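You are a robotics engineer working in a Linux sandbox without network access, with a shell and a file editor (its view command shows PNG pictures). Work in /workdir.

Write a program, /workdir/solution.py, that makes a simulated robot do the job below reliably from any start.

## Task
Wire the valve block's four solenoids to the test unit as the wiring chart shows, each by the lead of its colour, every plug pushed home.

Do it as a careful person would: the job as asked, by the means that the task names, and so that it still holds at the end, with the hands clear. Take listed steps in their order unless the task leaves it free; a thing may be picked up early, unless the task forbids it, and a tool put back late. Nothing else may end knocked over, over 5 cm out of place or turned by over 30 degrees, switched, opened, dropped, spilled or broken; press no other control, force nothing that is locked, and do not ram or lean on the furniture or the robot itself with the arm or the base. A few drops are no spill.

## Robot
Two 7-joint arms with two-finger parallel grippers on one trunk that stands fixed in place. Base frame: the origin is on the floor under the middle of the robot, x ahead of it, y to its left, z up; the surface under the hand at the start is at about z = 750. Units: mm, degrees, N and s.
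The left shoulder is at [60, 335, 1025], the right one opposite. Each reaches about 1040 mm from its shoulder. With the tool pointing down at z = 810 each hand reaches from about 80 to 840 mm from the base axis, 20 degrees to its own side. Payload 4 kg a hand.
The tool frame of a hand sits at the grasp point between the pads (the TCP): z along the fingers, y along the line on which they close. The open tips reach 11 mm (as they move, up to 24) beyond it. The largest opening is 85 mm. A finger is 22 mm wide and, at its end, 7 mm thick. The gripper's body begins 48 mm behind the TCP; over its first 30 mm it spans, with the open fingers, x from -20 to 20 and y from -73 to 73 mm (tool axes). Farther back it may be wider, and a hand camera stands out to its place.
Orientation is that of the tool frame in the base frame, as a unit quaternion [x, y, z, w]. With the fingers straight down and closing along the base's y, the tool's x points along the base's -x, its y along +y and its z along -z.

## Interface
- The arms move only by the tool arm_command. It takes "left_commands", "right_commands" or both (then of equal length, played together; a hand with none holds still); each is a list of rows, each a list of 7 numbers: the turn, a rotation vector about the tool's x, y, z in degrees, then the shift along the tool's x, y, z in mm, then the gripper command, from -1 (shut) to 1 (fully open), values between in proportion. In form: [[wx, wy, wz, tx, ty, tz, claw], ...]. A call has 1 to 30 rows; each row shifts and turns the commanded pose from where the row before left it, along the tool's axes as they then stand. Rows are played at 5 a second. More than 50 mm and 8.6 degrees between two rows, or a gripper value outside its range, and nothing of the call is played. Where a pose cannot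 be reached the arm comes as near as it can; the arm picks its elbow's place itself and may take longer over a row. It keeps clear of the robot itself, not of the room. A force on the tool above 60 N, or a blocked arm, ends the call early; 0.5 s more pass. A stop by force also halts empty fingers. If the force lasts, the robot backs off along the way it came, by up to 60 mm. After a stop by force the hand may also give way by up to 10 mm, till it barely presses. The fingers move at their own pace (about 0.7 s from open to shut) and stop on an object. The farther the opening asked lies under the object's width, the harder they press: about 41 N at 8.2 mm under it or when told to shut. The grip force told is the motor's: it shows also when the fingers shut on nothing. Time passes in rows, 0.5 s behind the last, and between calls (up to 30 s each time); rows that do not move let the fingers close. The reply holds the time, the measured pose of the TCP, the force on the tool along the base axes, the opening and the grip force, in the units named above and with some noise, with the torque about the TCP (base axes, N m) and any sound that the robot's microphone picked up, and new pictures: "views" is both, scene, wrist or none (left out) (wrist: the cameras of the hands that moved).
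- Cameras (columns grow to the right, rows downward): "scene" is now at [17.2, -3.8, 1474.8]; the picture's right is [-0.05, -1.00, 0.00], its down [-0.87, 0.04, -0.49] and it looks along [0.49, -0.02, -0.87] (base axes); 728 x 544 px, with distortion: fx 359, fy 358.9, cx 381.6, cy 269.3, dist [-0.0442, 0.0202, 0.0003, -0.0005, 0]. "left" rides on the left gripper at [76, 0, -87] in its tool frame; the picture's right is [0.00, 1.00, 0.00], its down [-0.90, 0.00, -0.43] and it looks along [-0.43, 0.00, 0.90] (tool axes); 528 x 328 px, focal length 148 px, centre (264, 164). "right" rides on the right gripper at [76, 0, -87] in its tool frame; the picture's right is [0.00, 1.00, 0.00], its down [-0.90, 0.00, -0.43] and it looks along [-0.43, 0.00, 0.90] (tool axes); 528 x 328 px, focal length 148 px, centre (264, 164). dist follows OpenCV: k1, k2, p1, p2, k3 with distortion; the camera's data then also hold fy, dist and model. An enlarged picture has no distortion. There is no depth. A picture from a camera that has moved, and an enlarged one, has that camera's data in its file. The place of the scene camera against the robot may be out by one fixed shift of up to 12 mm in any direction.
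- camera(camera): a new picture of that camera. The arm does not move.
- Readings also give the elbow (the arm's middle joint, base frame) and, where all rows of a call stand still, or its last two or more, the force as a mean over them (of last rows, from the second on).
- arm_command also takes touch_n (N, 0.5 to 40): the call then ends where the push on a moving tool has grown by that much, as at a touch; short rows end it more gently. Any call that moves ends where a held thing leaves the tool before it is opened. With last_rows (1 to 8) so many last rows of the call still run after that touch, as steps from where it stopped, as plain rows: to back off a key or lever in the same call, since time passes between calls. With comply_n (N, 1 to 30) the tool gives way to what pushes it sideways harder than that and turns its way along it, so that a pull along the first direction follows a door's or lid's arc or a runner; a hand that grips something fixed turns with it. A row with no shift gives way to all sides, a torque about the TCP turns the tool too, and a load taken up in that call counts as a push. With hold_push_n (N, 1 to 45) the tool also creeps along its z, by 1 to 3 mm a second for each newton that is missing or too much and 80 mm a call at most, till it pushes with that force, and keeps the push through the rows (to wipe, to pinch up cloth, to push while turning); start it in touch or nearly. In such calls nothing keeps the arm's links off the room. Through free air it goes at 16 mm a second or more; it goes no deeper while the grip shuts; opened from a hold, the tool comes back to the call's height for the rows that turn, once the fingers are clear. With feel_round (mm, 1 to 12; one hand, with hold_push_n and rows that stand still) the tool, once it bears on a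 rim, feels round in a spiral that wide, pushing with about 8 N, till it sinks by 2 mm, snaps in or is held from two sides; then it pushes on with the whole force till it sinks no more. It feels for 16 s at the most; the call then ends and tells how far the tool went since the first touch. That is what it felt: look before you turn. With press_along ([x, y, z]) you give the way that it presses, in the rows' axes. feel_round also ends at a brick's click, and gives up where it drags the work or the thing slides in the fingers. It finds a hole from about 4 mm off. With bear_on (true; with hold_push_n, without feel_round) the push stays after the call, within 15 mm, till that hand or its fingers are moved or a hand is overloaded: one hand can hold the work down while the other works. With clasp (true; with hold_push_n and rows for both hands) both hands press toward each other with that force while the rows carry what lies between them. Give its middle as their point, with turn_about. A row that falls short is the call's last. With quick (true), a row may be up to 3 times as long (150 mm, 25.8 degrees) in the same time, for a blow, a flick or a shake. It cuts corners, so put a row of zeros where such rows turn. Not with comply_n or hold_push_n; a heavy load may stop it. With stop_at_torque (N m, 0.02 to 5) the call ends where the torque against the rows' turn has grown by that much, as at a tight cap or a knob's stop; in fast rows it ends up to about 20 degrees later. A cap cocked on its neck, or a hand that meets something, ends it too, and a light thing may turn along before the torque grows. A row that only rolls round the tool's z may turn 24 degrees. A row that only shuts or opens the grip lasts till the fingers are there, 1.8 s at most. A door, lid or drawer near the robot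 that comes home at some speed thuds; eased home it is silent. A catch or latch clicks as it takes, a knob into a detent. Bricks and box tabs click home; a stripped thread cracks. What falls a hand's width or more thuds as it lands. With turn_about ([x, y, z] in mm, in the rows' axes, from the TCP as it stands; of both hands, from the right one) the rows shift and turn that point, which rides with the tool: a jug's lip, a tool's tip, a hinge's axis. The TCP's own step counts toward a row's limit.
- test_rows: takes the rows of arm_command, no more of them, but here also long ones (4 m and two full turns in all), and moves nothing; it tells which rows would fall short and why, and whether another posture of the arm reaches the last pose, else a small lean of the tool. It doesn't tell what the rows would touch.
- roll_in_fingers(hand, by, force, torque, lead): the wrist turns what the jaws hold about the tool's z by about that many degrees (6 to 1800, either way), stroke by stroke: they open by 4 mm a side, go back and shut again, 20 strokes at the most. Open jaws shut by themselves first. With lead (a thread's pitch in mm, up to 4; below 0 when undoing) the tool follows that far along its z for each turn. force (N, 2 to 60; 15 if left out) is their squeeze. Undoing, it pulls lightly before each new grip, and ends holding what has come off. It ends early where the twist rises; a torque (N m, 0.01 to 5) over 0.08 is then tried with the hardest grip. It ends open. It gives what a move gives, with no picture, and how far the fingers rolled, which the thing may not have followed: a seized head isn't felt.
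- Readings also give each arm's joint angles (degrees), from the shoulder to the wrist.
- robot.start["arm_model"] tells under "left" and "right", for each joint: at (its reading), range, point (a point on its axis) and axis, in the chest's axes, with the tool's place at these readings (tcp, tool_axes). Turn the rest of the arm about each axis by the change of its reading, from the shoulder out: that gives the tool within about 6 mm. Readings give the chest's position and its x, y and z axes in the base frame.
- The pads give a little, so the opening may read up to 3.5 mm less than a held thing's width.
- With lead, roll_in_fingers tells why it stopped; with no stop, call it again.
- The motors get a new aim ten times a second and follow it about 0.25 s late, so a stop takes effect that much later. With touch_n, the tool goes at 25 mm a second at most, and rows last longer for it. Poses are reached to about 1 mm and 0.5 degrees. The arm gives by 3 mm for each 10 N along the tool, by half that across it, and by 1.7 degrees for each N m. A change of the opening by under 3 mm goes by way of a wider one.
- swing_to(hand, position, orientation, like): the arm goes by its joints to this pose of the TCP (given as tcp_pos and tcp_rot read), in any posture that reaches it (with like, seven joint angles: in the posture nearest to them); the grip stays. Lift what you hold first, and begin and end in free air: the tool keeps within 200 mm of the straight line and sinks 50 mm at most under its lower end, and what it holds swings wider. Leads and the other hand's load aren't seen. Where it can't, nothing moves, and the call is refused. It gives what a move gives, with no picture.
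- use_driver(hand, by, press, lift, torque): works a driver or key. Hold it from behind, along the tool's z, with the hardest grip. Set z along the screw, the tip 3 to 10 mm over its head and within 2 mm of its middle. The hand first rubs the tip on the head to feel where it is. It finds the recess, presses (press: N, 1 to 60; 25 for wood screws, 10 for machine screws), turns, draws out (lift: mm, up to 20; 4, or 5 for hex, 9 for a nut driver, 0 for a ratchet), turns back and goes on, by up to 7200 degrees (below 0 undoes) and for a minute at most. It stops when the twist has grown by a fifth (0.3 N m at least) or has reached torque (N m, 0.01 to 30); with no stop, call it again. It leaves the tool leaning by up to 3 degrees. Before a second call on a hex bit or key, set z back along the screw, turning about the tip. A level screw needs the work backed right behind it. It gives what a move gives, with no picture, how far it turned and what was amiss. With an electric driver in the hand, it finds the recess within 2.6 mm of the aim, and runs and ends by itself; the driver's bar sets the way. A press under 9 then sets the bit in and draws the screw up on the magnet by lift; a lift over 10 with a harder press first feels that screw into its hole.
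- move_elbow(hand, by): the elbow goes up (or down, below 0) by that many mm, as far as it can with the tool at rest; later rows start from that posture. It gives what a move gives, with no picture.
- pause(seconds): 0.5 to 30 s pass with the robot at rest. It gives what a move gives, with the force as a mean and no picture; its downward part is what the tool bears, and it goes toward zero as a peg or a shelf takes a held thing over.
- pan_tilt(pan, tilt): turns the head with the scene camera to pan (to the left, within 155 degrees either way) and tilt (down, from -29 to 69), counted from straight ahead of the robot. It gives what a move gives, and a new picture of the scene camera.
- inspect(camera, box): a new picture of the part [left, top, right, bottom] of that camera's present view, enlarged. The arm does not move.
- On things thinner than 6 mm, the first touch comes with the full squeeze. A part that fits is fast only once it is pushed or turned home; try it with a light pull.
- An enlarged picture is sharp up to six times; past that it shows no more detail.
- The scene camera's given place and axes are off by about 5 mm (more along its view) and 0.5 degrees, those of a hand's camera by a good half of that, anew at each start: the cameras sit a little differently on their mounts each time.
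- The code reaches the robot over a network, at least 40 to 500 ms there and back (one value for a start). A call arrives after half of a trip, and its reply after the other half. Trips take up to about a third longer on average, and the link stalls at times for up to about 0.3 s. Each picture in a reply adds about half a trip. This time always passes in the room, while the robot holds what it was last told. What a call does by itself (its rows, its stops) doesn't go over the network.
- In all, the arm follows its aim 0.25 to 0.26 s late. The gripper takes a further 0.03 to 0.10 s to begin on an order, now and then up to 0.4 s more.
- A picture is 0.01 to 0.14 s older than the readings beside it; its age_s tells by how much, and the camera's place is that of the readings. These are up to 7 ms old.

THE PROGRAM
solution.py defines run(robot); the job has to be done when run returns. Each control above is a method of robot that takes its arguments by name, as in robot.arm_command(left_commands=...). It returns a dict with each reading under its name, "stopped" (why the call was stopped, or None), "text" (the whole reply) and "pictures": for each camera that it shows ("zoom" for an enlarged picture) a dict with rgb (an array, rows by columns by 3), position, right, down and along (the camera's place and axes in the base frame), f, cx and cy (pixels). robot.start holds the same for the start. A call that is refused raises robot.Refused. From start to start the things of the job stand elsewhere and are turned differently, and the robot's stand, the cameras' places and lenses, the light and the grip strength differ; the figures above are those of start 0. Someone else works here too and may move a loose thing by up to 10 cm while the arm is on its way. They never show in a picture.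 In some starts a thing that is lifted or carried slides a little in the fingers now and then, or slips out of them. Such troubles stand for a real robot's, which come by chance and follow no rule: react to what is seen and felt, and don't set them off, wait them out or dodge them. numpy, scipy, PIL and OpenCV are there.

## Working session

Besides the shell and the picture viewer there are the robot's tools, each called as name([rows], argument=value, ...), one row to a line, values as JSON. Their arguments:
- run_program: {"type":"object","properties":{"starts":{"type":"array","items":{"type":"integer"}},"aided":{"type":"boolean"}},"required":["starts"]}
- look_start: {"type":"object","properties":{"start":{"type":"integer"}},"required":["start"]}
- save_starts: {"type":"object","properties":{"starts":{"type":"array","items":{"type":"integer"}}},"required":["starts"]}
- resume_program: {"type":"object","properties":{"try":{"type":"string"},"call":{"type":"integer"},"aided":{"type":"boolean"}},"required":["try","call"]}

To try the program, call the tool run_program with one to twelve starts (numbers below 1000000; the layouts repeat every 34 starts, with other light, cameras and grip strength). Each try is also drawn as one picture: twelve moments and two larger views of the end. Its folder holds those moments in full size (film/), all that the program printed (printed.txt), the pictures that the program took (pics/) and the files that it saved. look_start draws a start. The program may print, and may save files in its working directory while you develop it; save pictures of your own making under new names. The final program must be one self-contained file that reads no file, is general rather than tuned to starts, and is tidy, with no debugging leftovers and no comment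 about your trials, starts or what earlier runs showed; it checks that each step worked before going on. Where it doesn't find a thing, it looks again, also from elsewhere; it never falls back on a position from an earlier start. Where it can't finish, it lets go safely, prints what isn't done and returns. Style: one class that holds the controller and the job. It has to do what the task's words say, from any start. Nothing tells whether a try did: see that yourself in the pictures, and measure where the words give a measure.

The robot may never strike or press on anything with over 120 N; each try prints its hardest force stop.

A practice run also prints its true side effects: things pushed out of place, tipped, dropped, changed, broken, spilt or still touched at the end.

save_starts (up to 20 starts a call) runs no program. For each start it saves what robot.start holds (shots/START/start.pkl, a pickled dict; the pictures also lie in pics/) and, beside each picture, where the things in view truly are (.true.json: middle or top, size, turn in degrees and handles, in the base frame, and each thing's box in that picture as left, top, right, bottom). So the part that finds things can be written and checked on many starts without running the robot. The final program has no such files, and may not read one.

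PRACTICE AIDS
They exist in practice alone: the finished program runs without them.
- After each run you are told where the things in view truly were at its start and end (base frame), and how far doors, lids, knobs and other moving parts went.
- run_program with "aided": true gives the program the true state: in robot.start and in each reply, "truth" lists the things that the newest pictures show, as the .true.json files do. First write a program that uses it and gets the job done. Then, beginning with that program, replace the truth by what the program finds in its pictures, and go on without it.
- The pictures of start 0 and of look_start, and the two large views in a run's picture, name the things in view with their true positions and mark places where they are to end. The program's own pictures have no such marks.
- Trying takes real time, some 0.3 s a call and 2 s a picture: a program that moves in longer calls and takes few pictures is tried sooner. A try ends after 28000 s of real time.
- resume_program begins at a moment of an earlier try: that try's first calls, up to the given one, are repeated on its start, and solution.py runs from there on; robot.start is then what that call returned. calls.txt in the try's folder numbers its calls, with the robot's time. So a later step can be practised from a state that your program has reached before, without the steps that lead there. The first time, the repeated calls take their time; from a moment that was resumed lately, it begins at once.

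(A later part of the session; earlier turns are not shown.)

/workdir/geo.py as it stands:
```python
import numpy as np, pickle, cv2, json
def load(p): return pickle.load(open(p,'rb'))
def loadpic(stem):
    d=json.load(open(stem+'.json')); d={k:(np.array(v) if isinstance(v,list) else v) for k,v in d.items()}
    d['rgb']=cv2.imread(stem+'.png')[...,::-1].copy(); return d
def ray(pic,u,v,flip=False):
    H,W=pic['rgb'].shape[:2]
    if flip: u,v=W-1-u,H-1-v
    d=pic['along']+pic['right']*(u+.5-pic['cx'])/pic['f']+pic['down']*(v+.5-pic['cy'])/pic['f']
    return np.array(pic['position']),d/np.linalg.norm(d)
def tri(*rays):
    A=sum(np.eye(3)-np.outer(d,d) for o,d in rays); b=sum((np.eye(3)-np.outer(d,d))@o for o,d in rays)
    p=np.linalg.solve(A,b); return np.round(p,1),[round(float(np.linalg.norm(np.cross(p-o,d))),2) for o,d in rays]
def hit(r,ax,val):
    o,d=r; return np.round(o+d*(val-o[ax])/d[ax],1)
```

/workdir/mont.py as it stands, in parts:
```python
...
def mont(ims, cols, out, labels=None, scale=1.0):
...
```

View /workdir/v/b.png

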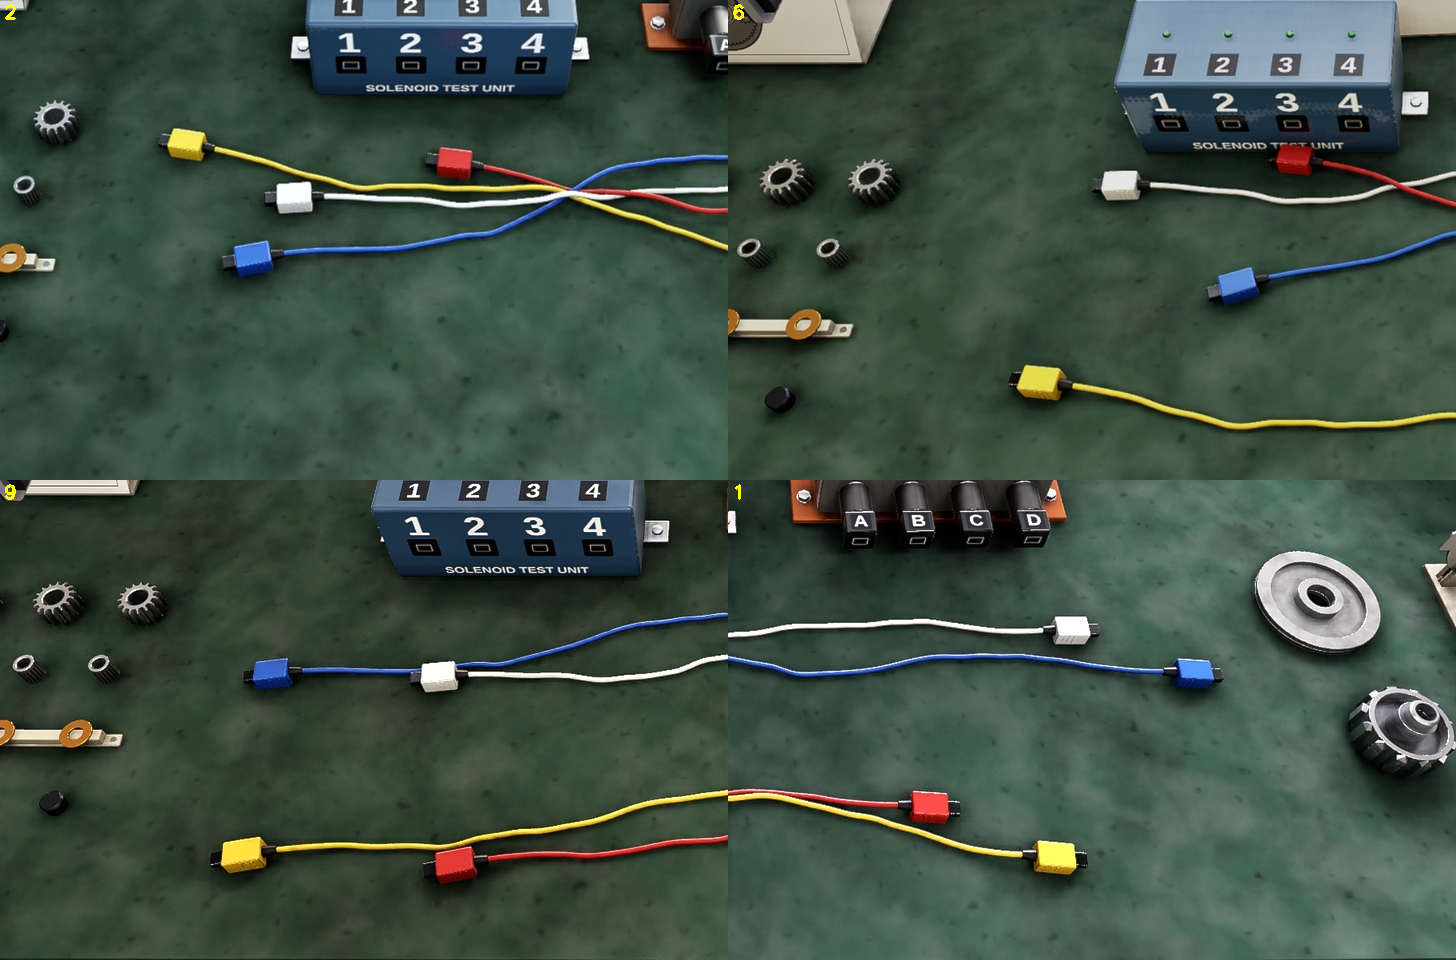

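```bash
cd /workdir && python3 -c "
from geo import *
D='runs/002_start0/'
l1,l2,r1,r2,z=[load(D+n+'.pkl') for n in 'left1z left2z right1z right2z z0'.split()]
z['position']=z['position']+[0,12.5,0]
print('check sockets',[hit(ray(z,*q),0,535) for q in ((116,386),(298,387),(498,390),(682,391))])
print('unit top',[hit(ray(z,*q),2,840) for q in ((65,346),(340,346),(80,263),(341,266))])
print('tabs',[hit(ray(z,*q),2,752) for q in ((366,355),(366,378),(63,355))])
print('block top front', tri(ray(z,452,313),ray(r1,748-528,112,1)), tri(ray(z,455,281),ray(r1,752-528,88,1)))
print('block top',[hit(ray(z,*q),2,820) for q in ((452,313),(706,315),(455,280),(697,282))])
print('plate',[hit(ray(z,*q),2,758) for q in ((425,366),(423,320),(716,368))], tri(ray(z,425,366),ray(r1,720-528,190,1)))
print('sol top',tri(ray(z,481,380),ray(r1,765-528,182,1)),[hit(ray(z,*q),2,804) for q in ((481,380),(516,380),(480,358),(700,381))])
"
```

```text
check sockets [array([535. , 163.8, 795.3]), array([535. ,  20. , 794.1]), array([ 535. , -138.7,  790.2]), array([ 535. , -284.9,  789. ])]
unit top [array([540.2, 197.4, 840. ]), array([540.3, -12.3, 840. ]), array([625.7, 198. , 840. ]), array([622.5, -14.7, 840. ])]
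tabs [array([598.9, -37.8, 752. ]), array([574.6, -36.9, 752. ]), array([598.8, 222.6, 752. ])]
block top front (array([ 596.1, -109. ,  815.7]), [4.61, 4.61]) (array([ 624.3, -111.6,  821.2]), [2.37, 2.37])
block top [array([ 589.5, -104. ,  820. ]), array([ 587.6, -308.4,  820. ]), array([ 625. , -109.7,  820. ]), array([ 622.9, -309.7,  820. ])]
plate [array([582.7, -86.8, 758. ]), array([632.8, -88.7, 758. ]), array([ 580.8, -332.2,  758. ])] (array([583.7, -88.7, 760.8]), [3.21, 3.21])
sol top (array([ 534. , -125. ,  807.5]), [2.5, 2.5]) [array([ 534.7, -123.5,  804. ]), array([ 534.7, -150.9,  804. ]), array([ 556.3, -125. ,  804. ]), array([ 533.9, -294.9,  804. ])]
```

```bash
cd /workdir && ls && cat base.py && cat collect1.py
```

```text
base.py
collect1.py
dev_cal.py
dev_cal2.py
dev_col.py
dev_rim.py
geo.py
mont.py
obs.pkl
pics
runs
shots
solution.py
start0
v
import numpy as np, cv2, pickle
from scipy.spatial.transform import Rotation as Rot
DOWN = np.diag([-1.0, 1.0, -1.0])
def orient(yaw=0.0, lean=0.0):
    return Rot.from_euler('z', yaw, degrees=True).as_matrix() @ Rot.from_euler('y', -lean, degrees=True).as_matrix() @ DOWN
class B:
    def __init__(s, robot):
        s.r = robot; s.last = robot.start; s.n = 0
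        s.grip = {'left': 1.0, 'right': 1.0}
    def pose(s, h):
        return np.array(s.last[h + '_tcp_pos'], float), Rot.from_quat(s.last[h + '_tcp_rot']).as_matrix()
    def rows(s, h, p, R, n):
        p0, R0 = s.pose(h)
        w = Rot.from_matrix(R0.T @ R).as_rotvec() / n
        out = []; Rk = R0
        for k in range(n):
            out.append([*np.degrees(w), *(Rk.T @ (p - p0) / n), s.grip[h]])
            Rk = Rk @ Rot.from_rotvec(w).as_matrix()
        return [[float(v) for v in r] for r in out]
    def move(s, step=40, **kw):
        t = {h: kw.pop(h) for h in ('left', 'right') if h in kw}
        n = 1
        for h, (p, R) in t.items():
            p0, R0 = s.pose(h)
            n = max(n, int(np.ceil(np.linalg.norm(np.array(p) - p0) / step)), int(np.ceil(np.degrees(Rot.from_matrix(R0.T @ R).magnitude()) / 8)))
        s.last = s.r.arm_command(**{h + '_commands': s.rows(h, np.array(p, float), R, n) for h, (p, R) in t.items()}, **kw)
        print('move', {h: np.round(v[0], 1) for h, v in t.items()}, s.last['stopped'], [(s.last[h + '_tcp_pos'], s.last[h+'_ft_force']) for h in t])
        return s.last
    def save(s, name, pic):
        pickle.dump(pic, open(name + '.pkl', 'wb'))
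        cv2.imwrite(name + '.png', pic['rgb'][..., ::-1])
import numpy as np, cv2, pickle
from scipy.spatial.transform import Rotation as Rot
DOWN = np.diag([-1.0, 1.0, -1.0])
def orient(yaw=0.0, lean=0.0):
    return Rot.from_euler('z', yaw, degrees=True).as_matrix() @ Rot.from_euler('y', -lean, degrees=True).as_matrix() @ DOWN
class B:
    def __init__(s, robot):
        s.r = robot; s.last = robot.start; s.n = 0
        s.grip = {'left': 1.0, 'right': 1.0}
    def pose(s, h):
        return np.array(s.last[h + '_tcp_pos'], float), Rot.from_quat(s.last[h + '_tcp_rot']).as_matrix()
    def rows(s, h, p, R, n):
        p0, R0 = s.pose(h)
        w = Rot.from_matrix(R0.T @ R).as_rotvec() / n
        out = []; Rk = R0
        for k in range(n):
            out.append([*np.degrees(w), *(Rk.T @ (p - p0) / n), s.grip[h]])
            Rk = Rk @ Rot.from_rotvec(w).as_matrix()
        return [[float(v) for v in r] for r in out]
    def move(s, step=40, **kw):
        t = {h: kw.pop(h) for h in ('left', 'right') if h in kw}
        n = 1
        for h, (p, R) in t.items():
            p0, R0 = s.pose(h)
            n = max(n, int(np.ceil(np.linalg.norm(np.array(p) - p0) / step)), int(np.ceil(np.degrees(Rot.from_matrix(R0.T @ R).magnitude()) / 8)))
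        s.last = s.r.arm_command(**{h + '_commands': s.rows(h, np.array(p, float), R, n) for h, (p, R) in t.items()}, **kw)
        print('move', {h: np.round(v[0], 1) for h, v in t.items()}, s.last['stopped'], [(s.last[h + '_tcp_pos'], s.last[h+'_ft_force']) for h in t])
        return s.last
    def save(s, name, pic):
        pickle.dump(pic, open(name + '.pkl', 'wb'))
        cv2.imwrite(name + '.png', pic['rgb'][..., ::-1])
def project(pic, P):
    d = np.asarray(P, float) - pic['position']
    z = d @ pic['along']
    return np.stack([pic['cx'] + pic['f'] * (d @ pic['right']) / z, pic['cy'] + pic['f'] * (d @ pic['down']) / z], -1)
def back(pic, u, v, z):
    d = pic['along'] + np.outer((u + .5 - pic['cx']) / pic['f'], pic['right']) + np.outer((v + .5 - pic['cy']) / pic['f'], pic['down'])
    return pic['position'] + d * ((z - pic['position'][2]) / d[:, 2:])
def box_for(pic, P):
    q = project(pic, P); H, W = pic['rgb'].shape[:2]
    return [int(max(0, q[:, 0].min())), int(max(0, q[:, 1].min())), int(min(W, q[:, 0].max() + 1)), int(min(H, q[:, 1].max() + 1))]
def run(robot):
    b = B(robot)
    b.move(left=([400, 420, 1080], orient()), right=([400, -440, 1080], orient()))
    sc = robot.pan_tilt(pan=0, tilt=55)['pictures']['scene']; b.save('scene', sc)
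    z = robot.inspect(camera='scene', box=box_for(sc, [[200, 450, 750], [200, -550, 750], [700, 450, 750], [700, -550, 750]]))['pictures']['zoom']; b.save('bench', z)
    hsv = cv2.cvtColor(z['rgb'], cv2.COLOR_RGB2HSV)
    m = ((hsv[..., 0] > 95) & (hsv[..., 0] < 115) & (hsv[..., 1] > 70) & (hsv[..., 2] > 25)).astype(np.uint8)
    m = cv2.morphologyEx(m, cv2.MORPH_OPEN, np.ones((7, 7)))
    n, lab, st, cen = cv2.connectedComponentsWithStats(m)
    k = max(range(1, n), key=lambda i: st[i, 4] * (back(z, cen[i, :1], cen[i, 1:], 820)[0, 0] < 700))
    c = back(z, cen[k, :1], cen[k, 1:], 835)[0]
    U = np.array([c[0] - 22, c[1], 792]); V = U + [0, -303, 5]
    print('U', U)
    M = (U + V) / 2
    b.save('units', robot.inspect(camera='scene', box=box_for(sc, [M + [0, 290, 0], M + [0, -290, 0], M + [-60, 0, -40], M + [260, 0, 240]]))['pictures']['zoom'])
    for nm, s in (('benchL', 1), ('benchR', -1)):
        b.save(nm, robot.inspect(camera='scene', box=box_for(sc, [[U[0] - 330, M[1] - s * 40, 750], [U[0] - 330, M[1] + s * 440, 750], [U[0] + 60, M[1], 750]]))['pictures']['zoom'])
    for i, (yaw, lean, dist) in enumerate([(0, 25, 240), (30, 22, 220), (0, 5, 230), (-30, 22, 220), (0, 28, 190)]):
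        t = {}
        for h, C in (('left', U), ('right', V)):
            R = orient(yaw, lean)
            t[h] = (C - R @ np.array([-0.43, 0, 0.9]) * dist - R @ np.array([76, 0, -87]), R)
        b.move(**t)
        b.last = robot.arm_command(left_commands=[[0, 0, 0, 0, 0, 0, 1]], right_commands=[[0, 0, 0, 0, 0, 0, 1]])
        print(b.last['left_joint angles'], b.last['right_joint angles'])
        for h, C in (('left', U), ('right', V)):
            p, R = b.pose(h)
            cam = dict(position=p + R @ [76, 0, -87], right=R[:, 1], down=R @ [-0.902, 0, -0.431], along=R @ [-0.431, 0, 0.902], f=147.6, cx=264, cy=164, rgb=np.zeros((328, 528)))
            b.save(f'{h}{i}', robot.inspect(camera=h, box=box_for(cam, [C + [0, 105, 20], C + [0, -105, -20], C + [0, 105, -20], C + [0, -105, 20]]))['pictures']['zoom'])
```

```bash
cd /workdir && cat dev_rim.py && cat dev_cal.py && cat dev_cal2.py && cat dev_col.py && cat mont.py geo.py && cat solution.py
```

```text
import numpy as np, cv2, pickle, time
from scipy.spatial.transform import Rotation as Rot
from scipy.optimize import least_squares
from mont import mont
def load(p): return pickle.load(open(p,'rb'))
PITCH=48.; RIM=(5.8,3.9)
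def project(pic,P):
    d=np.asarray(P,float)-pic['position']; z=d@pic['along']
    return np.stack([pic['cx']-.5+pic['f']*(d@pic['right'])/z, pic['cy']-.5+pic['f']*(d@pic['down'])/z],-1)
def sample(pic,img,P,fill=np.nan):
    q=project(pic,P).astype(np.float32)
    return cv2.remap(img,q[...,0],q[...,1],cv2.INTER_LINEAR,borderMode=cv2.BORDER_CONSTANT,borderValue=(fill,)*3)
def shade(pic): return np.log(pic['rgb'].astype(np.float32).min(2)*.5+pic['rgb'].astype(np.float32).mean(2)*.5+20)
def rim_score(pic,P,across,gap):
    g=shade(pic); a,b=RIM; up=np.array([0,0,1.])
    def mean(offs): return np.mean([sample(pic,g,P+u*across+v*up) for u,v in offs],0)
    sides=[]
    for s in (-1,1):
        sides.append([mean([(u,s*(b+k*gap)) for u in (-3.5,0,3.5)]) for k in (-1,0,1)])
        sides.append([mean([(s*(a+k*gap),v) for v in (-1.5,1.5)]) for k in (-1,0,1)])
    r=np.array([m-np.maximum(i,o) for i,m,o in sides])
    return np.nan_to_num((r.min(0)+r.mean(0))/2,nan=-1)
def rows(pics,xs,ys,z,gap,n):
    X,Y=np.meshgrid(xs,ys,indexing='ij'); P=np.stack([X,Y,np.full_like(X,z)],-1); step=xs[1]-xs[0]
    S=np.max([rim_score(p,P,np.array([0,1.,0]),gap) for p in pics],0).astype(np.float32)
    D=cv2.dilate(S,np.ones((3,5)) if step>=1 else np.ones((5,7)))
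    best=np.full(S.shape,-9.); turn=np.zeros(S.shape)
    for yaw in np.radians(np.arange(-12,12.1,1)):
        T=[]
        for k in (1.5,.5,-.5,-1.5):
            M=np.float32([[1,0,k*PITCH*np.cos(yaw)/step],[0,1,-k*PITCH*np.sin(yaw)/step]])
            T.append(cv2.warpAffine(D,M,S.shape[::-1],flags=cv2.INTER_NEAREST|cv2.WARP_INVERSE_MAP,borderValue=-1))
        T=np.sort(T,0); t=(2*T[0]+2*T[1]+T[2]+T[3])/6-abs(yaw)*.05
        turn[t>best]=yaw; best=np.maximum(best,t)
    best=cv2.GaussianBlur(best,(0,0),.8); out=[]
    for _ in range(n):
        i=np.unravel_index(best.argmax(),best.shape); out.append((round(best[i],2),P[i],round(np.degrees(turn[i]))))
        best[(abs(X-X[i])<8)&(abs(Y-Y[i])<160)]=-9
    return out,S
if __name__=='__main__':
  for s in range(10):
    D=f'runs/005_start{s}/'
    t=time.time()
    o,S=rows([load(D+'benchL.pkl'),load(D+'benchR.pkl')],np.arange(400,720,1.),np.arange(-500,400,1.),794.5,2.8,4)
    print(s,round(750/load(D+'benchL.pkl')['f'],2),[(float(a),b[:2].tolist(),c) for a,b,c in o],round(time.time()-t,1))
from dev_rim import *
UP=np.array([0,0,1.])
def rim_template():
    u,v=np.meshgrid(np.arange(-8.5,8.51,.1),np.arange(-6.5,6.51,.1))
    d=np.maximum(abs(u)-RIM[0],abs(v)-RIM[1])
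    return np.exp(-.5*(d/.5)**2).astype(np.float32)
T=rim_template()
def refine(pic,c,across,reach=3.):
    us=np.arange(-8.5-reach,8.51+reach,.1); vs=np.arange(-6.5-reach,6.51+reach,.1)
    u,v=np.meshgrid(us,vs)
    patch=sample(pic,shade(pic),c+u[...,None]*across+v[...,None]*UP)
    if np.isnan(patch).any(): return None
    r=cv2.matchTemplate(patch,T,cv2.TM_CCOEFF_NORMED)
    j,i=np.unravel_index(r.argmax(),r.shape)
    if r.max()<.5: return None
    return project(pic,c+across*(i*.1-reach)+UP*(j*.1-reach)),r.max(),patch[j:j+T.shape[0],i:i+T.shape[1]]
def corrected(pic,d):
    A=np.column_stack([pic['right'],pic['down'],pic['along']]); B=A@Rot.from_rotvec(np.radians(d[3:6])).as_matrix()
    return dict(pic,position=pic['position']+A@d[:3],right=B[:,0],down=B[:,1],along=B[:,2])
def sockets(r):
    a=np.array([-np.sin(r[3]),np.cos(r[3]),0]); return np.array([r[:3]+a*k*(r[4] if len(r)>4 else PITCH) for k in (1.5,.5,-.5,-1.5)]),a
if __name__=='__main__':
  patches=[]
  for s in range(10):
    D=f'runs/005_start{s}/'
    o,S=rows([load(D+'benchL.pkl'),load(D+'benchR.pkl')],np.arange(480,640,1.),np.arange(-450,320,1.),794.5,2.8,2)
    o.sort(key=lambda t:-t[1][1])
    for h,(sc,c,_),z in zip(('left','right'),o,(792,797)):
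        obs=[]
        for i in range(5):
            p=load(D+f'{h}{i}.pkl')
            r,_=rows([p],c[0]+np.arange(-30,30,.5),c[1]+np.arange(-105,105,.5),z,2.2,1)
            if r[0][0]<.4: continue
            P,a=sockets(np.r_[r[0][1],np.radians(r[0][2])])
            for k in range(4):
                m=refine(p,P[k],a)
                if m: obs.append((p,k,m[0],m[1],i)); patches.append(m[2])
            c0=r[0][1]
        if len(obs)<8: print(s,h,'few',len(obs)); continue
        def res(x):
            P,a=sockets(x[:5])
            e=[(project(corrected(p,x[5:]),P[k])-q)*np.linalg.norm(P[k]-p['position'])/p['f'] for p,k,q,_,_ in obs]
            return np.r_[np.ravel(e)/.12,x[5:8]/3,x[8:11]/.3]
        f=least_squares(res,np.r_[c0,0,48,np.zeros(6)],loss='soft_l1')
        cov=np.linalg.inv(f.jac.T@f.jac)
        print(s,h,len(obs),'ncc',round(min(o[3] for o in obs),2),'c',f.x[:3].round(2),'yaw',np.degrees(f.x[3]).round(2),'pitch',f.x[4].round(2),'d',f.x[5:].round(2),'rms',(np.sqrt(np.mean(f.fun[:-6]**2))*.12).round(3),'sd',np.sqrt(np.diag(cov))[:3].round(2),'scene off',(c-f.x[:3]).round(1))
  m=np.mean(patches,0); print(m[60:70].mean(0)[15:42].argmax()*.1+1.5-8.5, m[60:70].mean(0)[130:].argmax()*.1+13-8.5, m[:,75:95].mean(1)[:60].argmax()*.1-6.5, m[:,75:95].mean(1)[70:].argmax()*.1+7-6.5)
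from dev_cal import *
import os
OFF={0:(0,0),1:(0,0),2:(50,-100),4:(50,-100),5:(0,-50),8:(0,0),9:(50,100)}
if not os.path.exists('obs.pkl'):
  A={}
  for s,(ox,oy) in OFF.items():
    for h,y in (('left',90),('right',-210)):
        obs=[]; c=np.array([535+ox,y+oy,791.5]); P,a=sockets(np.r_[c,0])
        for i in range(5):
            p=load(f'runs/005_start{s}/{h}{i}.pkl')
            r,_=rows([p],c[0]+np.arange(-15,15,.5),c[1]+np.arange(-90,90,.5),791.5,2.2,1)
            if r[0][0]<.4: continue
            P,a=sockets(np.r_[r[0][1],np.radians(r[0][2])])
            for k in range(4):
                m=refine(p,P[k],a)
                if m: obs.append(({k_:v for k_,v in p.items() if k_!='rgb'},k,m[0],m[1],i))
        A[s,h]=(c,obs)
  pickle.dump(A,open('obs.pkl','wb'))
A=load('obs.pkl')
for fs,vn in ((1e-5,1e-3),(.02,1e-3),(1e-5,.15),(.02,.15)):
  E=[];print('fs',fs,'view noise',vn)
  for (s,h),(c,obs) in A.items():
    def res(x):
        P,a=sockets(x[:4]); e=[]
        for p,k,q,_,i in obs:
            pc=corrected(p,x[4:10]); pc['f']=p['f']*(1+x[10])
            e.append((project(pc,P[k])-q)*np.linalg.norm(P[k]-p['position'])/p['f']+x[11+2*i:13+2*i])
        return np.r_[np.ravel(e)/.06,x[4:7]/3,x[7:10]/.3,x[10]/fs,x[11:]/vn]
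    f=least_squares(res,np.r_[c,0,np.zeros(17)],loss='soft_l1',x_scale='jac')
    E.append(np.r_[f.x[:3]-c,np.degrees(f.x[3])])
    if fs>.01 and vn>.1: print(s,h,len(obs),E[-1].round(2),'f',f.x[10].round(4),'rms',(np.sqrt(np.mean(f.fun[:-17]**2))*.06).round(3),f.x[11:].round(2))
  print(np.mean(E,0).round(2),np.std(E,0).round(2))
from dev_rim import *
import json
for s in range(10):
    D=f'runs/005_start{s}/'
    pics=[load(D+'benchL.pkl'),load(D+'benchR.pkl')]
    tr=[t for t in json.load(open(f'shots/{s}/pics/000_scene.true.json'))['things'] if 'plug' in t['name']]
    out=[];ims=[]
    for t in tr[::2]:
        c=np.array(t['centre']); 
        X,Y=np.meshgrid(np.arange(-35,35,.5),np.arange(-45,45,.5),indexing='ij'); P=np.stack([X+c[0],Y+c[1],X*0+758],-1)
        for p in pics:
            im=sample(p,p['rgb'].astype(np.float32),P)
            if not np.isnan(im).any(): break
        im=np.nan_to_num(im); tab=np.median(im.reshape(-1,3),0)
        d=np.linalg.norm(im-tab,axis=2)*(im.max(2)>tab.max()); d=cv2.GaussianBlur(d.astype(np.float32),(0,0),8)
        i=np.unravel_index(d.argmax(),d.shape); col=im[i]
        h=cv2.cvtColor(np.float32([[col,tab]])/255,cv2.COLOR_RGB2HSV)[0]
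        out.append(f"{t['name'][0]} h{h[0,0]:.0f} s{h[0,1]:.2f} v{h[0,2]:.2f}")
    print(s,' | '.join(out),f"table h{h[1,0]:.0f} s{h[1,1]:.2f} v{h[1,2]:.2f}")
import cv2, numpy as np, sys
def mont(ims, cols, out, labels=None, scale=1.0):
    ims=[cv2.imread(i) if isinstance(i,str) else i for i in ims]
    ims=[cv2.cvtColor(i,cv2.COLOR_GRAY2BGR) if i.ndim==2 else i for i in ims]
    H=max(i.shape[0] for i in ims); W=max(i.shape[1] for i in ims)
    rows=(len(ims)+cols-1)//cols
    M=np.zeros((rows*H,cols*W,3),np.uint8)
    for k,i in enumerate(ims):
        r,c=divmod(k,cols); M[r*H:r*H+i.shape[0],c*W:c*W+i.shape[1]]=i
        if labels: cv2.putText(M,str(labels[k]),(c*W+4,r*H+18),0,0.6,(0,255,255),2)
    if scale!=1: M=cv2.resize(M,None,fx=scale,fy=scale,interpolation=cv2.INTER_AREA)
    cv2.imwrite(out,M)
import numpy as np, pickle, cv2, json
def load(p): return pickle.load(open(p,'rb'))
def loadpic(stem):
    d=json.load(open(stem+'.json')); d={k:(np.array(v) if isinstance(v,list) else v) for k,v in d.items()}
    d['rgb']=cv2.imread(stem+'.png')[...,::-1].copy(); return d
def ray(pic,u,v,flip=False):
    H,W=pic['rgb'].shape[:2]
    if flip: u,v=W-1-u,H-1-v
    d=pic['along']+pic['right']*(u+.5-pic['cx'])/pic['f']+pic['down']*(v+.5-pic['cy'])/pic['f']
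    return np.array(pic['position']),d/np.linalg.norm(d)
def tri(*rays):
    A=sum(np.eye(3)-np.outer(d,d) for o,d in rays); b=sum((np.eye(3)-np.outer(d,d))@o for o,d in rays)
    p=np.linalg.solve(A,b); return np.round(p,1),[round(float(np.linalg.norm(np.cross(p-o,d))),2) for o,d in rays]
def hit(r,ax,val):
    o,d=r; return np.round(o+d*(val-o[ax])/d[ax],1)
import numpy as np, cv2, pickle
from scipy.spatial.transform import Rotation as Rot
DOWN = np.diag([-1.0, 1.0, -1.0])
def orient(yaw=0.0, lean=0.0):
    return Rot.from_euler('z', yaw, degrees=True).as_matrix() @ Rot.from_euler('y', -lean, degrees=True).as_matrix() @ DOWN
class B:
    def __init__(s, robot):
        s.r = robot; s.last = robot.start; s.n = 0
        s.grip = {'left': 1.0, 'right': 1.0}
    def pose(s, h):
        return np.array(s.last[h + '_tcp_pos'], float), Rot.from_quat(s.last[h + '_tcp_rot']).as_matrix()
    def rows(s, h, p, R, n):
        p0, R0 = s.pose(h)
        w = Rot.from_matrix(R0.T @ R).as_rotvec() / n
        out = []; Rk = R0
        for k in range(n):
            out.append([*np.degrees(w), *(Rk.T @ (p - p0) / n), s.grip[h]])
            Rk = Rk @ Rot.from_rotvec(w).as_matrix()
        return [[float(v) for v in r] for r in out]
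    def move(s, step=40, **kw):
        t = {h: kw.pop(h) for h in ('left', 'right') if h in kw}
        n = 1
        for h, (p, R) in t.items():
            p0, R0 = s.pose(h)
            n = max(n, int(np.ceil(np.linalg.norm(np.array(p) - p0) / step)), int(np.ceil(np.degrees(Rot.from_matrix(R0.T @ R).magnitude()) / 8)))
        s.last = s.r.arm_command(**{h + '_commands': s.rows(h, np.array(p, float), R, n) for h, (p, R) in t.items()}, **kw)
        print('move', {h: np.round(v[0], 1) for h, v in t.items()}, s.last['stopped'], [(s.last[h + '_tcp_pos'], s.last[h+'_ft_force']) for h in t])
        return s.last
    def save(s, name, pic):
        pickle.dump(pic, open(name + '.pkl', 'wb'))
        cv2.imwrite(name + '.png', pic['rgb'][..., ::-1])
def run(robot):
    b = B(robot)
    b.grip['left'] = -1
    log = open('log.txt', 'w')
    def show(t, r):
        extra = [l for l in r['text'].split('\n') if not l.startswith(('left', 'right', 'chest', 'head', 'time'))]
        print(t, r['time'], r['left_tcp_pos'], r['left_tcp_rot'][3], r['left_ft_force'], extra, file=log)
    Z = [0,0,0,0,0,0,-1]
    R0 = orient(0, 12)
    def goto(p):
        for k in range(3):
            b.last = robot.arm_command(left_commands=b.rows('left', np.array(p, float), R0, 3) + [Z])
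    def step(d, n=1, z=0, quiet=False, **kw):
        R = b.pose('left')[1]
        b.last = robot.arm_command(left_commands=[[0,0,0,*map(float, R.T @ np.array(d, float) / n), -1]]*n + [Z]*z, **kw)
        if not quiet: show('  ' + str(d), b.last)
    def out():
        for k in range(12):
            step([-5, 0, 0], 2, quiet=True)
            if b.last['left_tcp_pos'][0] < 503: break
    ax = [float(v) for v in R0.T @ [1, 0, 0]]
    for dy, dz in ((0, 0), (0.7, 0), (-0.7, 0), (1.3, 0), (-1.3, 0), (0, 0.7), (0, -0.7), (0, 1.3), (0, -1.3), (0, 2), (0, -2)):
        goto([502, 162 + dy, 811.5 + dz]); show(f'off {dy} {dz}', b.last)
        step([10, 0, 0], 5); step([7, 0, 0], 4)
        step([8, 0, 0], 4, touch_n=15)
        out()
    for dy, dz in ((0, 0), (2.5, 0), (0, 2.5), (-2, -2), (3, -3)):
        goto([502, 162 + dy, 811.5 + dz]); show(f'feel {dy} {dz}', b.last)
        b.last = robot.arm_command(left_commands=[Z] * 10, hold_push_n=20, feel_round=4, press_along=ax); show('  feel', b.last)
        step([0, 0, 0], 2)
        out()
```

View /workdir/runs/005_start0/bench.png

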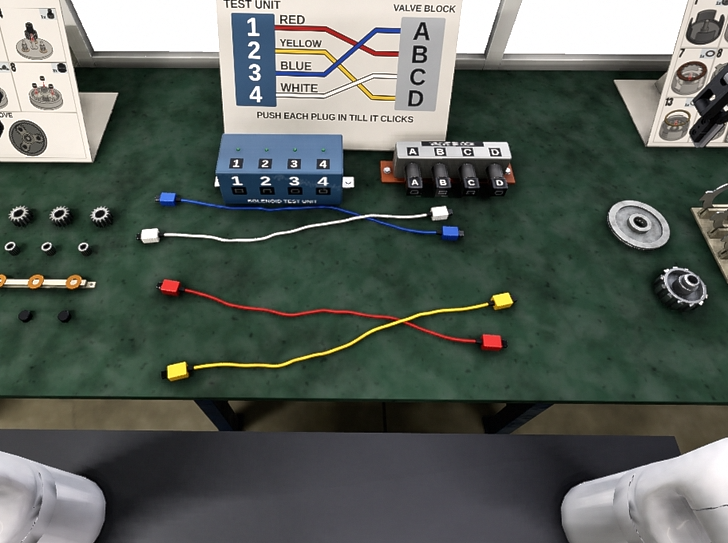

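```bash
cd /workdir && python3 -c "
import json
d=json.load(open('shots/0/pics/000_scene.true.json'))
for t in d['things']: print(json.dumps(t)[:300])
print([k for k in d])
"; ls runs/005_start0 runs/003_start0 runs/004_start0; python3 -c "
from mont import mont
mont([f'runs/005_start{s}/bench.png' for s in range(1,10)],3,'v/b.png',list(range(1,10)),0.75)"
```

```text
{"name": "red lead", "centre": [328.0, 11.0, 753.0], "corners": [[286.0, -211.0, 758.0], [286.0, -211.0, 758.0], [365.0, 235.0, 758.0], [365.0, 235.0, 758.0]], "top_z": 758.0, "box": [270, 292, 477, 320]}
{"name": "red plug", "centre": [368.0, 255.0, 758.0], "size": [18.0, 16.0, 46.0], "yaw": -10.0, "tilt": 90, "foot_top_z": [750.0, 766.0], "box": [249, 286, 271, 297]}
{"name": "red plug", "centre": [285.0, -232.0, 758.0], "size": [18.0, 16.0, 46.0], "yaw": 175.0, "tilt": 90, "foot_top_z": [750.0, 766.0], "box": [477, 314, 499, 325]}
{"name": "yellow lead", "centre": [289.0, -21.0, 754.0], "corners": [[243.0, 201.0, 758.0], [346.0, -240.0, 758.0], [346.0, -240.0, 758.0], [243.0, 201.0, 758.0]], "top_z": 758.0, "box": [281, 292, 486, 348]}
{"name": "yellow plug", "centre": [238.0, 221.0, 758.0], "size": [18.0, 16.0, 46.0], "yaw": 14.0, "tilt": 90, "foot_top_z": [750.0, 766.0], "box": [257, 343, 281, 356]}
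{"name": "yellow plug", "centre": [350.0, -261.0, 758.0], "size": [18.0, 16.0, 46.0], "yaw": -168.0, "tilt": 90, "foot_top_z": [750.0, 766.0], "box": [485, 285, 506, 297]}
{"name": "blue lead", "centre": [516.0, 46.0, 753.0], "corners": [[475.0, -176.0, 758.0], [475.0, -176.0, 758.0], [538.0, 272.0, 758.0], [538.0, 272.0, 758.0]], "top_z": 758.0, "box": [263, 228, 448, 245]}
{"name": "blue plug", "centre": [540.0, 293.0, 758.0], "size": [18.0, 16.0, 46.0], "yaw": -3.0, "tilt": 90, "foot_top_z": [750.0, 766.0], "box": [244, 224, 263, 234]}
{"name": "blue plug", "centre": [474.0, -197.0, 758.0], "size": [18.0, 16.0, 46.0], "yaw": 177.0, "tilt": 90, "foot_top_z": [750.0, 766.0], "box": [448, 240, 469, 250]}
{"name": "white lead", "centre": [484.0, 62.0, 754.0], "corners": [[466.0, 288.0, 758.0], [511.0, -163.0, 758.0], [511.0, -163.0, 758.0], [466.0, 288.0, 758.0]], "top_z": 758.0, "box": [252, 232, 442, 258]}
{"name": "white plug", "centre": [464.0, 309.0, 758.0], "size": [18.0, 16.0, 46.0], "yaw": 7.0, "tilt": 90, "foot_top_z": [750.0, 766.0], "box": [233, 251, 253, 262]}
{"name": "white plug", "centre": [514.0, -184.0, 758.0], "size": [18.0, 16.0, 46.0], "yaw": -172.0, "tilt": 90, "foot_top_z": [750.0, 766.0], "box": [441, 226, 460, 236]}
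{"name": "needle bearing", "centre": [435.0, 410.0, 760.0], "size": [16.0, 16.0, 20.0], "yaw": -90.0, "tilt": 0, "foot_top_z": [750.0, 770.0], "box": [191, 263, 202, 273]}
{"name": "planet pinion", "centre": [500.0, 400.0, 760.0], "size": [33.0, 33.0, 20.0], "yaw": -90.0, "tilt": 0, "foot_top_z": [750.0, 770.0], "box": [197, 236, 215, 252]}
{"name": "pinion washer", "centre": [375.0, 410.0, 762.0], "size": [24.0, 24.0, 2.0], "yaw": -90.0, "tilt": 0, "foot_top_z": [761.0, 763.0], "box": [184, 286, 196, 296]}
{"name": "pin cap", "centre": [320.0, 410.0, 755.0], "size": [16.0, 16.0, 11.0], "yaw": -90.0, "tilt": 0, "foot_top_z": [750.0, 761.0], "box": [181, 312, 191, 320]}
['time_s', 'things']
runs/003_start0:
a.pkl
a.png
b.pkl
b.png
c.pkl
c.png
calls.txt
d.pkl
d.png
e.pkl
e.png
f.pkl
f.png
film
film.png
pics
printed.txt
solution.py

runs/004_start0:
a.pkl
a.png
b.pkl
b.png
c.pkl
c.png
calls.txt
d.pkl
d.png
e.pkl
e.png
f.pkl
f.png
film
film.png
g.pkl
g.png
pics
printed.txt
solution.py

runs/005_start0:
bench.pkl
bench.png
benchL.pkl
benchL.png
benchR.pkl
benchR.png
calls.txt
film
film.png
left0.pkl
left0.png
left1.pkl
left1.png
left2.pkl
left2.png
left3.pkl
left3.png
left4.pkl
left4.png
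pics
printed.txt
right0.pkl
right0.png
right1.pkl
right1.png
right2.pkl
right2.png
right3.pkl
right3.png
right4.pkl
right4.png
scene.pkl
scene.png
solution.py
units.pkl
units.png
```

View /workdir/v/b.png

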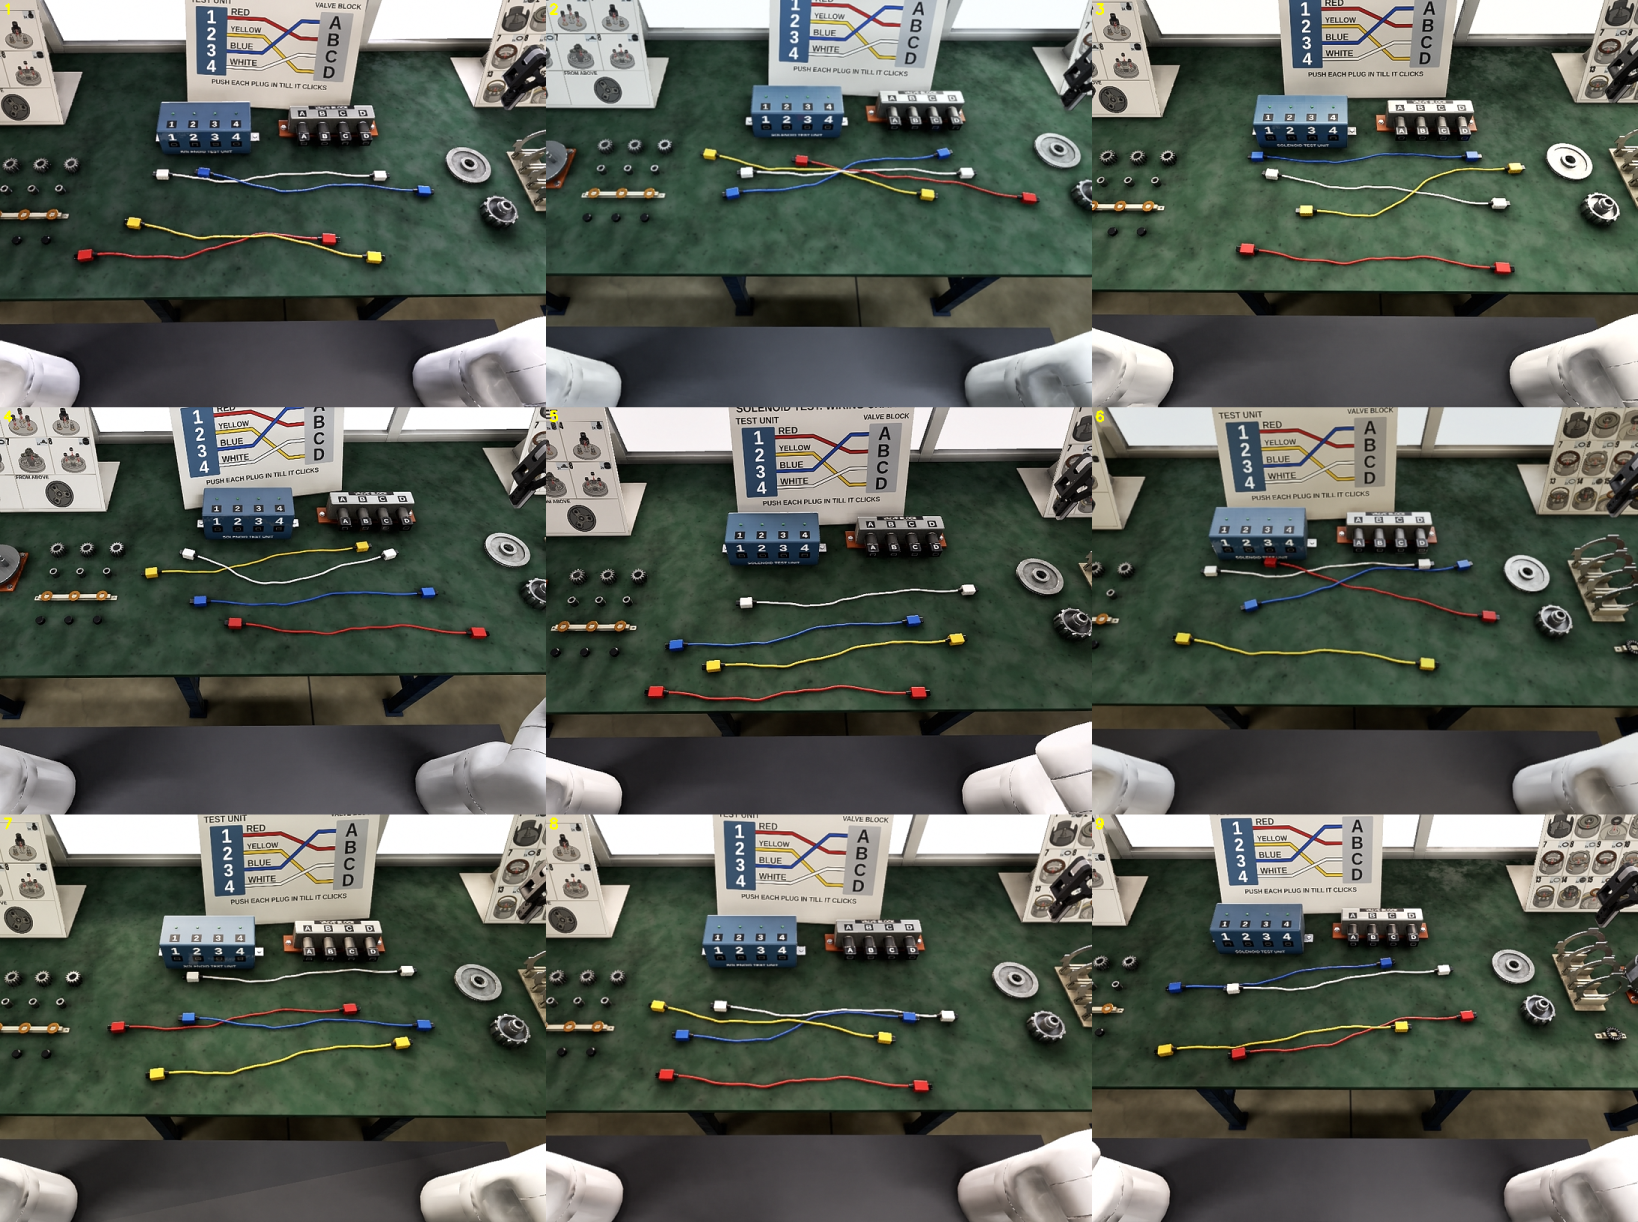

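```bash
cd /workdir && python3 -c "
from mont import mont
mont([f'runs/003_start0/{s}.png' for s in 'abcdef']+[f'runs/004_start0/{s}.png' for s in 'abc'],3,'v/b.png',list('abcdefabc'),1)"; cat runs/003_start0/solution.py | sed -n 30,80p; sed -n 1,12p runs/003_start0/calls.txt | cut -c1-200
```

```text
        pickle.dump(pic, open(name + '.pkl', 'wb'))
        cv2.imwrite(name + '.png', pic['rgb'][..., ::-1])
def run(robot):
    b = B(robot)
    def show(t, r):
        print(t, r['time'], r['left_tcp_pos'], r['left_tcp_rot'], r['left_ft_force'], r['left_moment'], r['left_opening'], r['left_grasp_force'], r['stopped'])
    def still(n=2, **kw):
        b.last = robot.arm_command(left_commands=[[0,0,0,0,0,0,b.grip['left']]]*n, **kw); show('still', b.last)
    b.move(left=([368, 255, 900], orient(80, 12)), right=([400, -380, 1050], orient()))
    still(); still(); still()
    b.grip['left'] = -0.2
    R = orient(80, 12)
    ax = np.array([np.cos(np.radians(80)), np.sin(np.radians(80)), 0])
    g = np.array([368, 255, 758]) - 2 * ax
    b.move(left=(g - R[:, 2] * 60, R)); still(); still()
    b.save('a', robot.inspect(camera='left', box=[184, 110, 344, 210])['pictures']['zoom'])
    b.move(left=(g - R[:, 2] * 22, R), step=10); still(); still()
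    b.save('b', robot.inspect(camera='left', box=[184, 140, 344, 240])['pictures']['zoom'])
    b.move(left=(g - R[:, 2] * 10, R), step=2, touch_n=4); print(b.last['text']); still(); still()
    b.move(left=(b.pose('left')[0] + [0, 0, 3], R)); still(); still()
    b.grip['left'] = -1
    still(1); still()
    b.save('c', robot.inspect(camera='left', box=[184, 140, 344, 240])['pictures']['zoom'])
    print([t for t in b.last.get('truth', []) if 'red' in t['name']])
    b.move(left=(b.pose('left')[0] + [0, 0, 70], R), step=20); still(); still()
    r = robot.inspect(camera='left', box=[184, 140, 344, 240])
    b.save('d', r['pictures']['zoom'])
    print([t for t in r.get('truth', []) if 'red' in t['name']])
    R = orient(0, 12)
    b.move(left=([480, 164.6, 850], R), step=20); still(); still()
    b.move(left=([495, 164.6, 812], R), step=20); still(); still()
    r = robot.inspect(camera='left', box=[184, 140, 344, 240])
    b.save('e', r['pictures']['zoom'])
    print([t for t in r.get('truth', []) if 'red' in t['name']])
    b.save('f', robot.camera(camera='left')['pictures']['left'])
    print(b.last['text'])
1 2.8 s arm_command
2 3.9 s arm_command
3 4.9 s arm_command
4 6.0 s arm_command
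5 7.2 s arm_command
6 8.3 s arm_command
7 9.3 s arm_command
8 9.5 s inspect
9 11.0 s arm_command
10 12.1 s arm_command
11 13.1 s arm_command
12 13.3 s inspect
```

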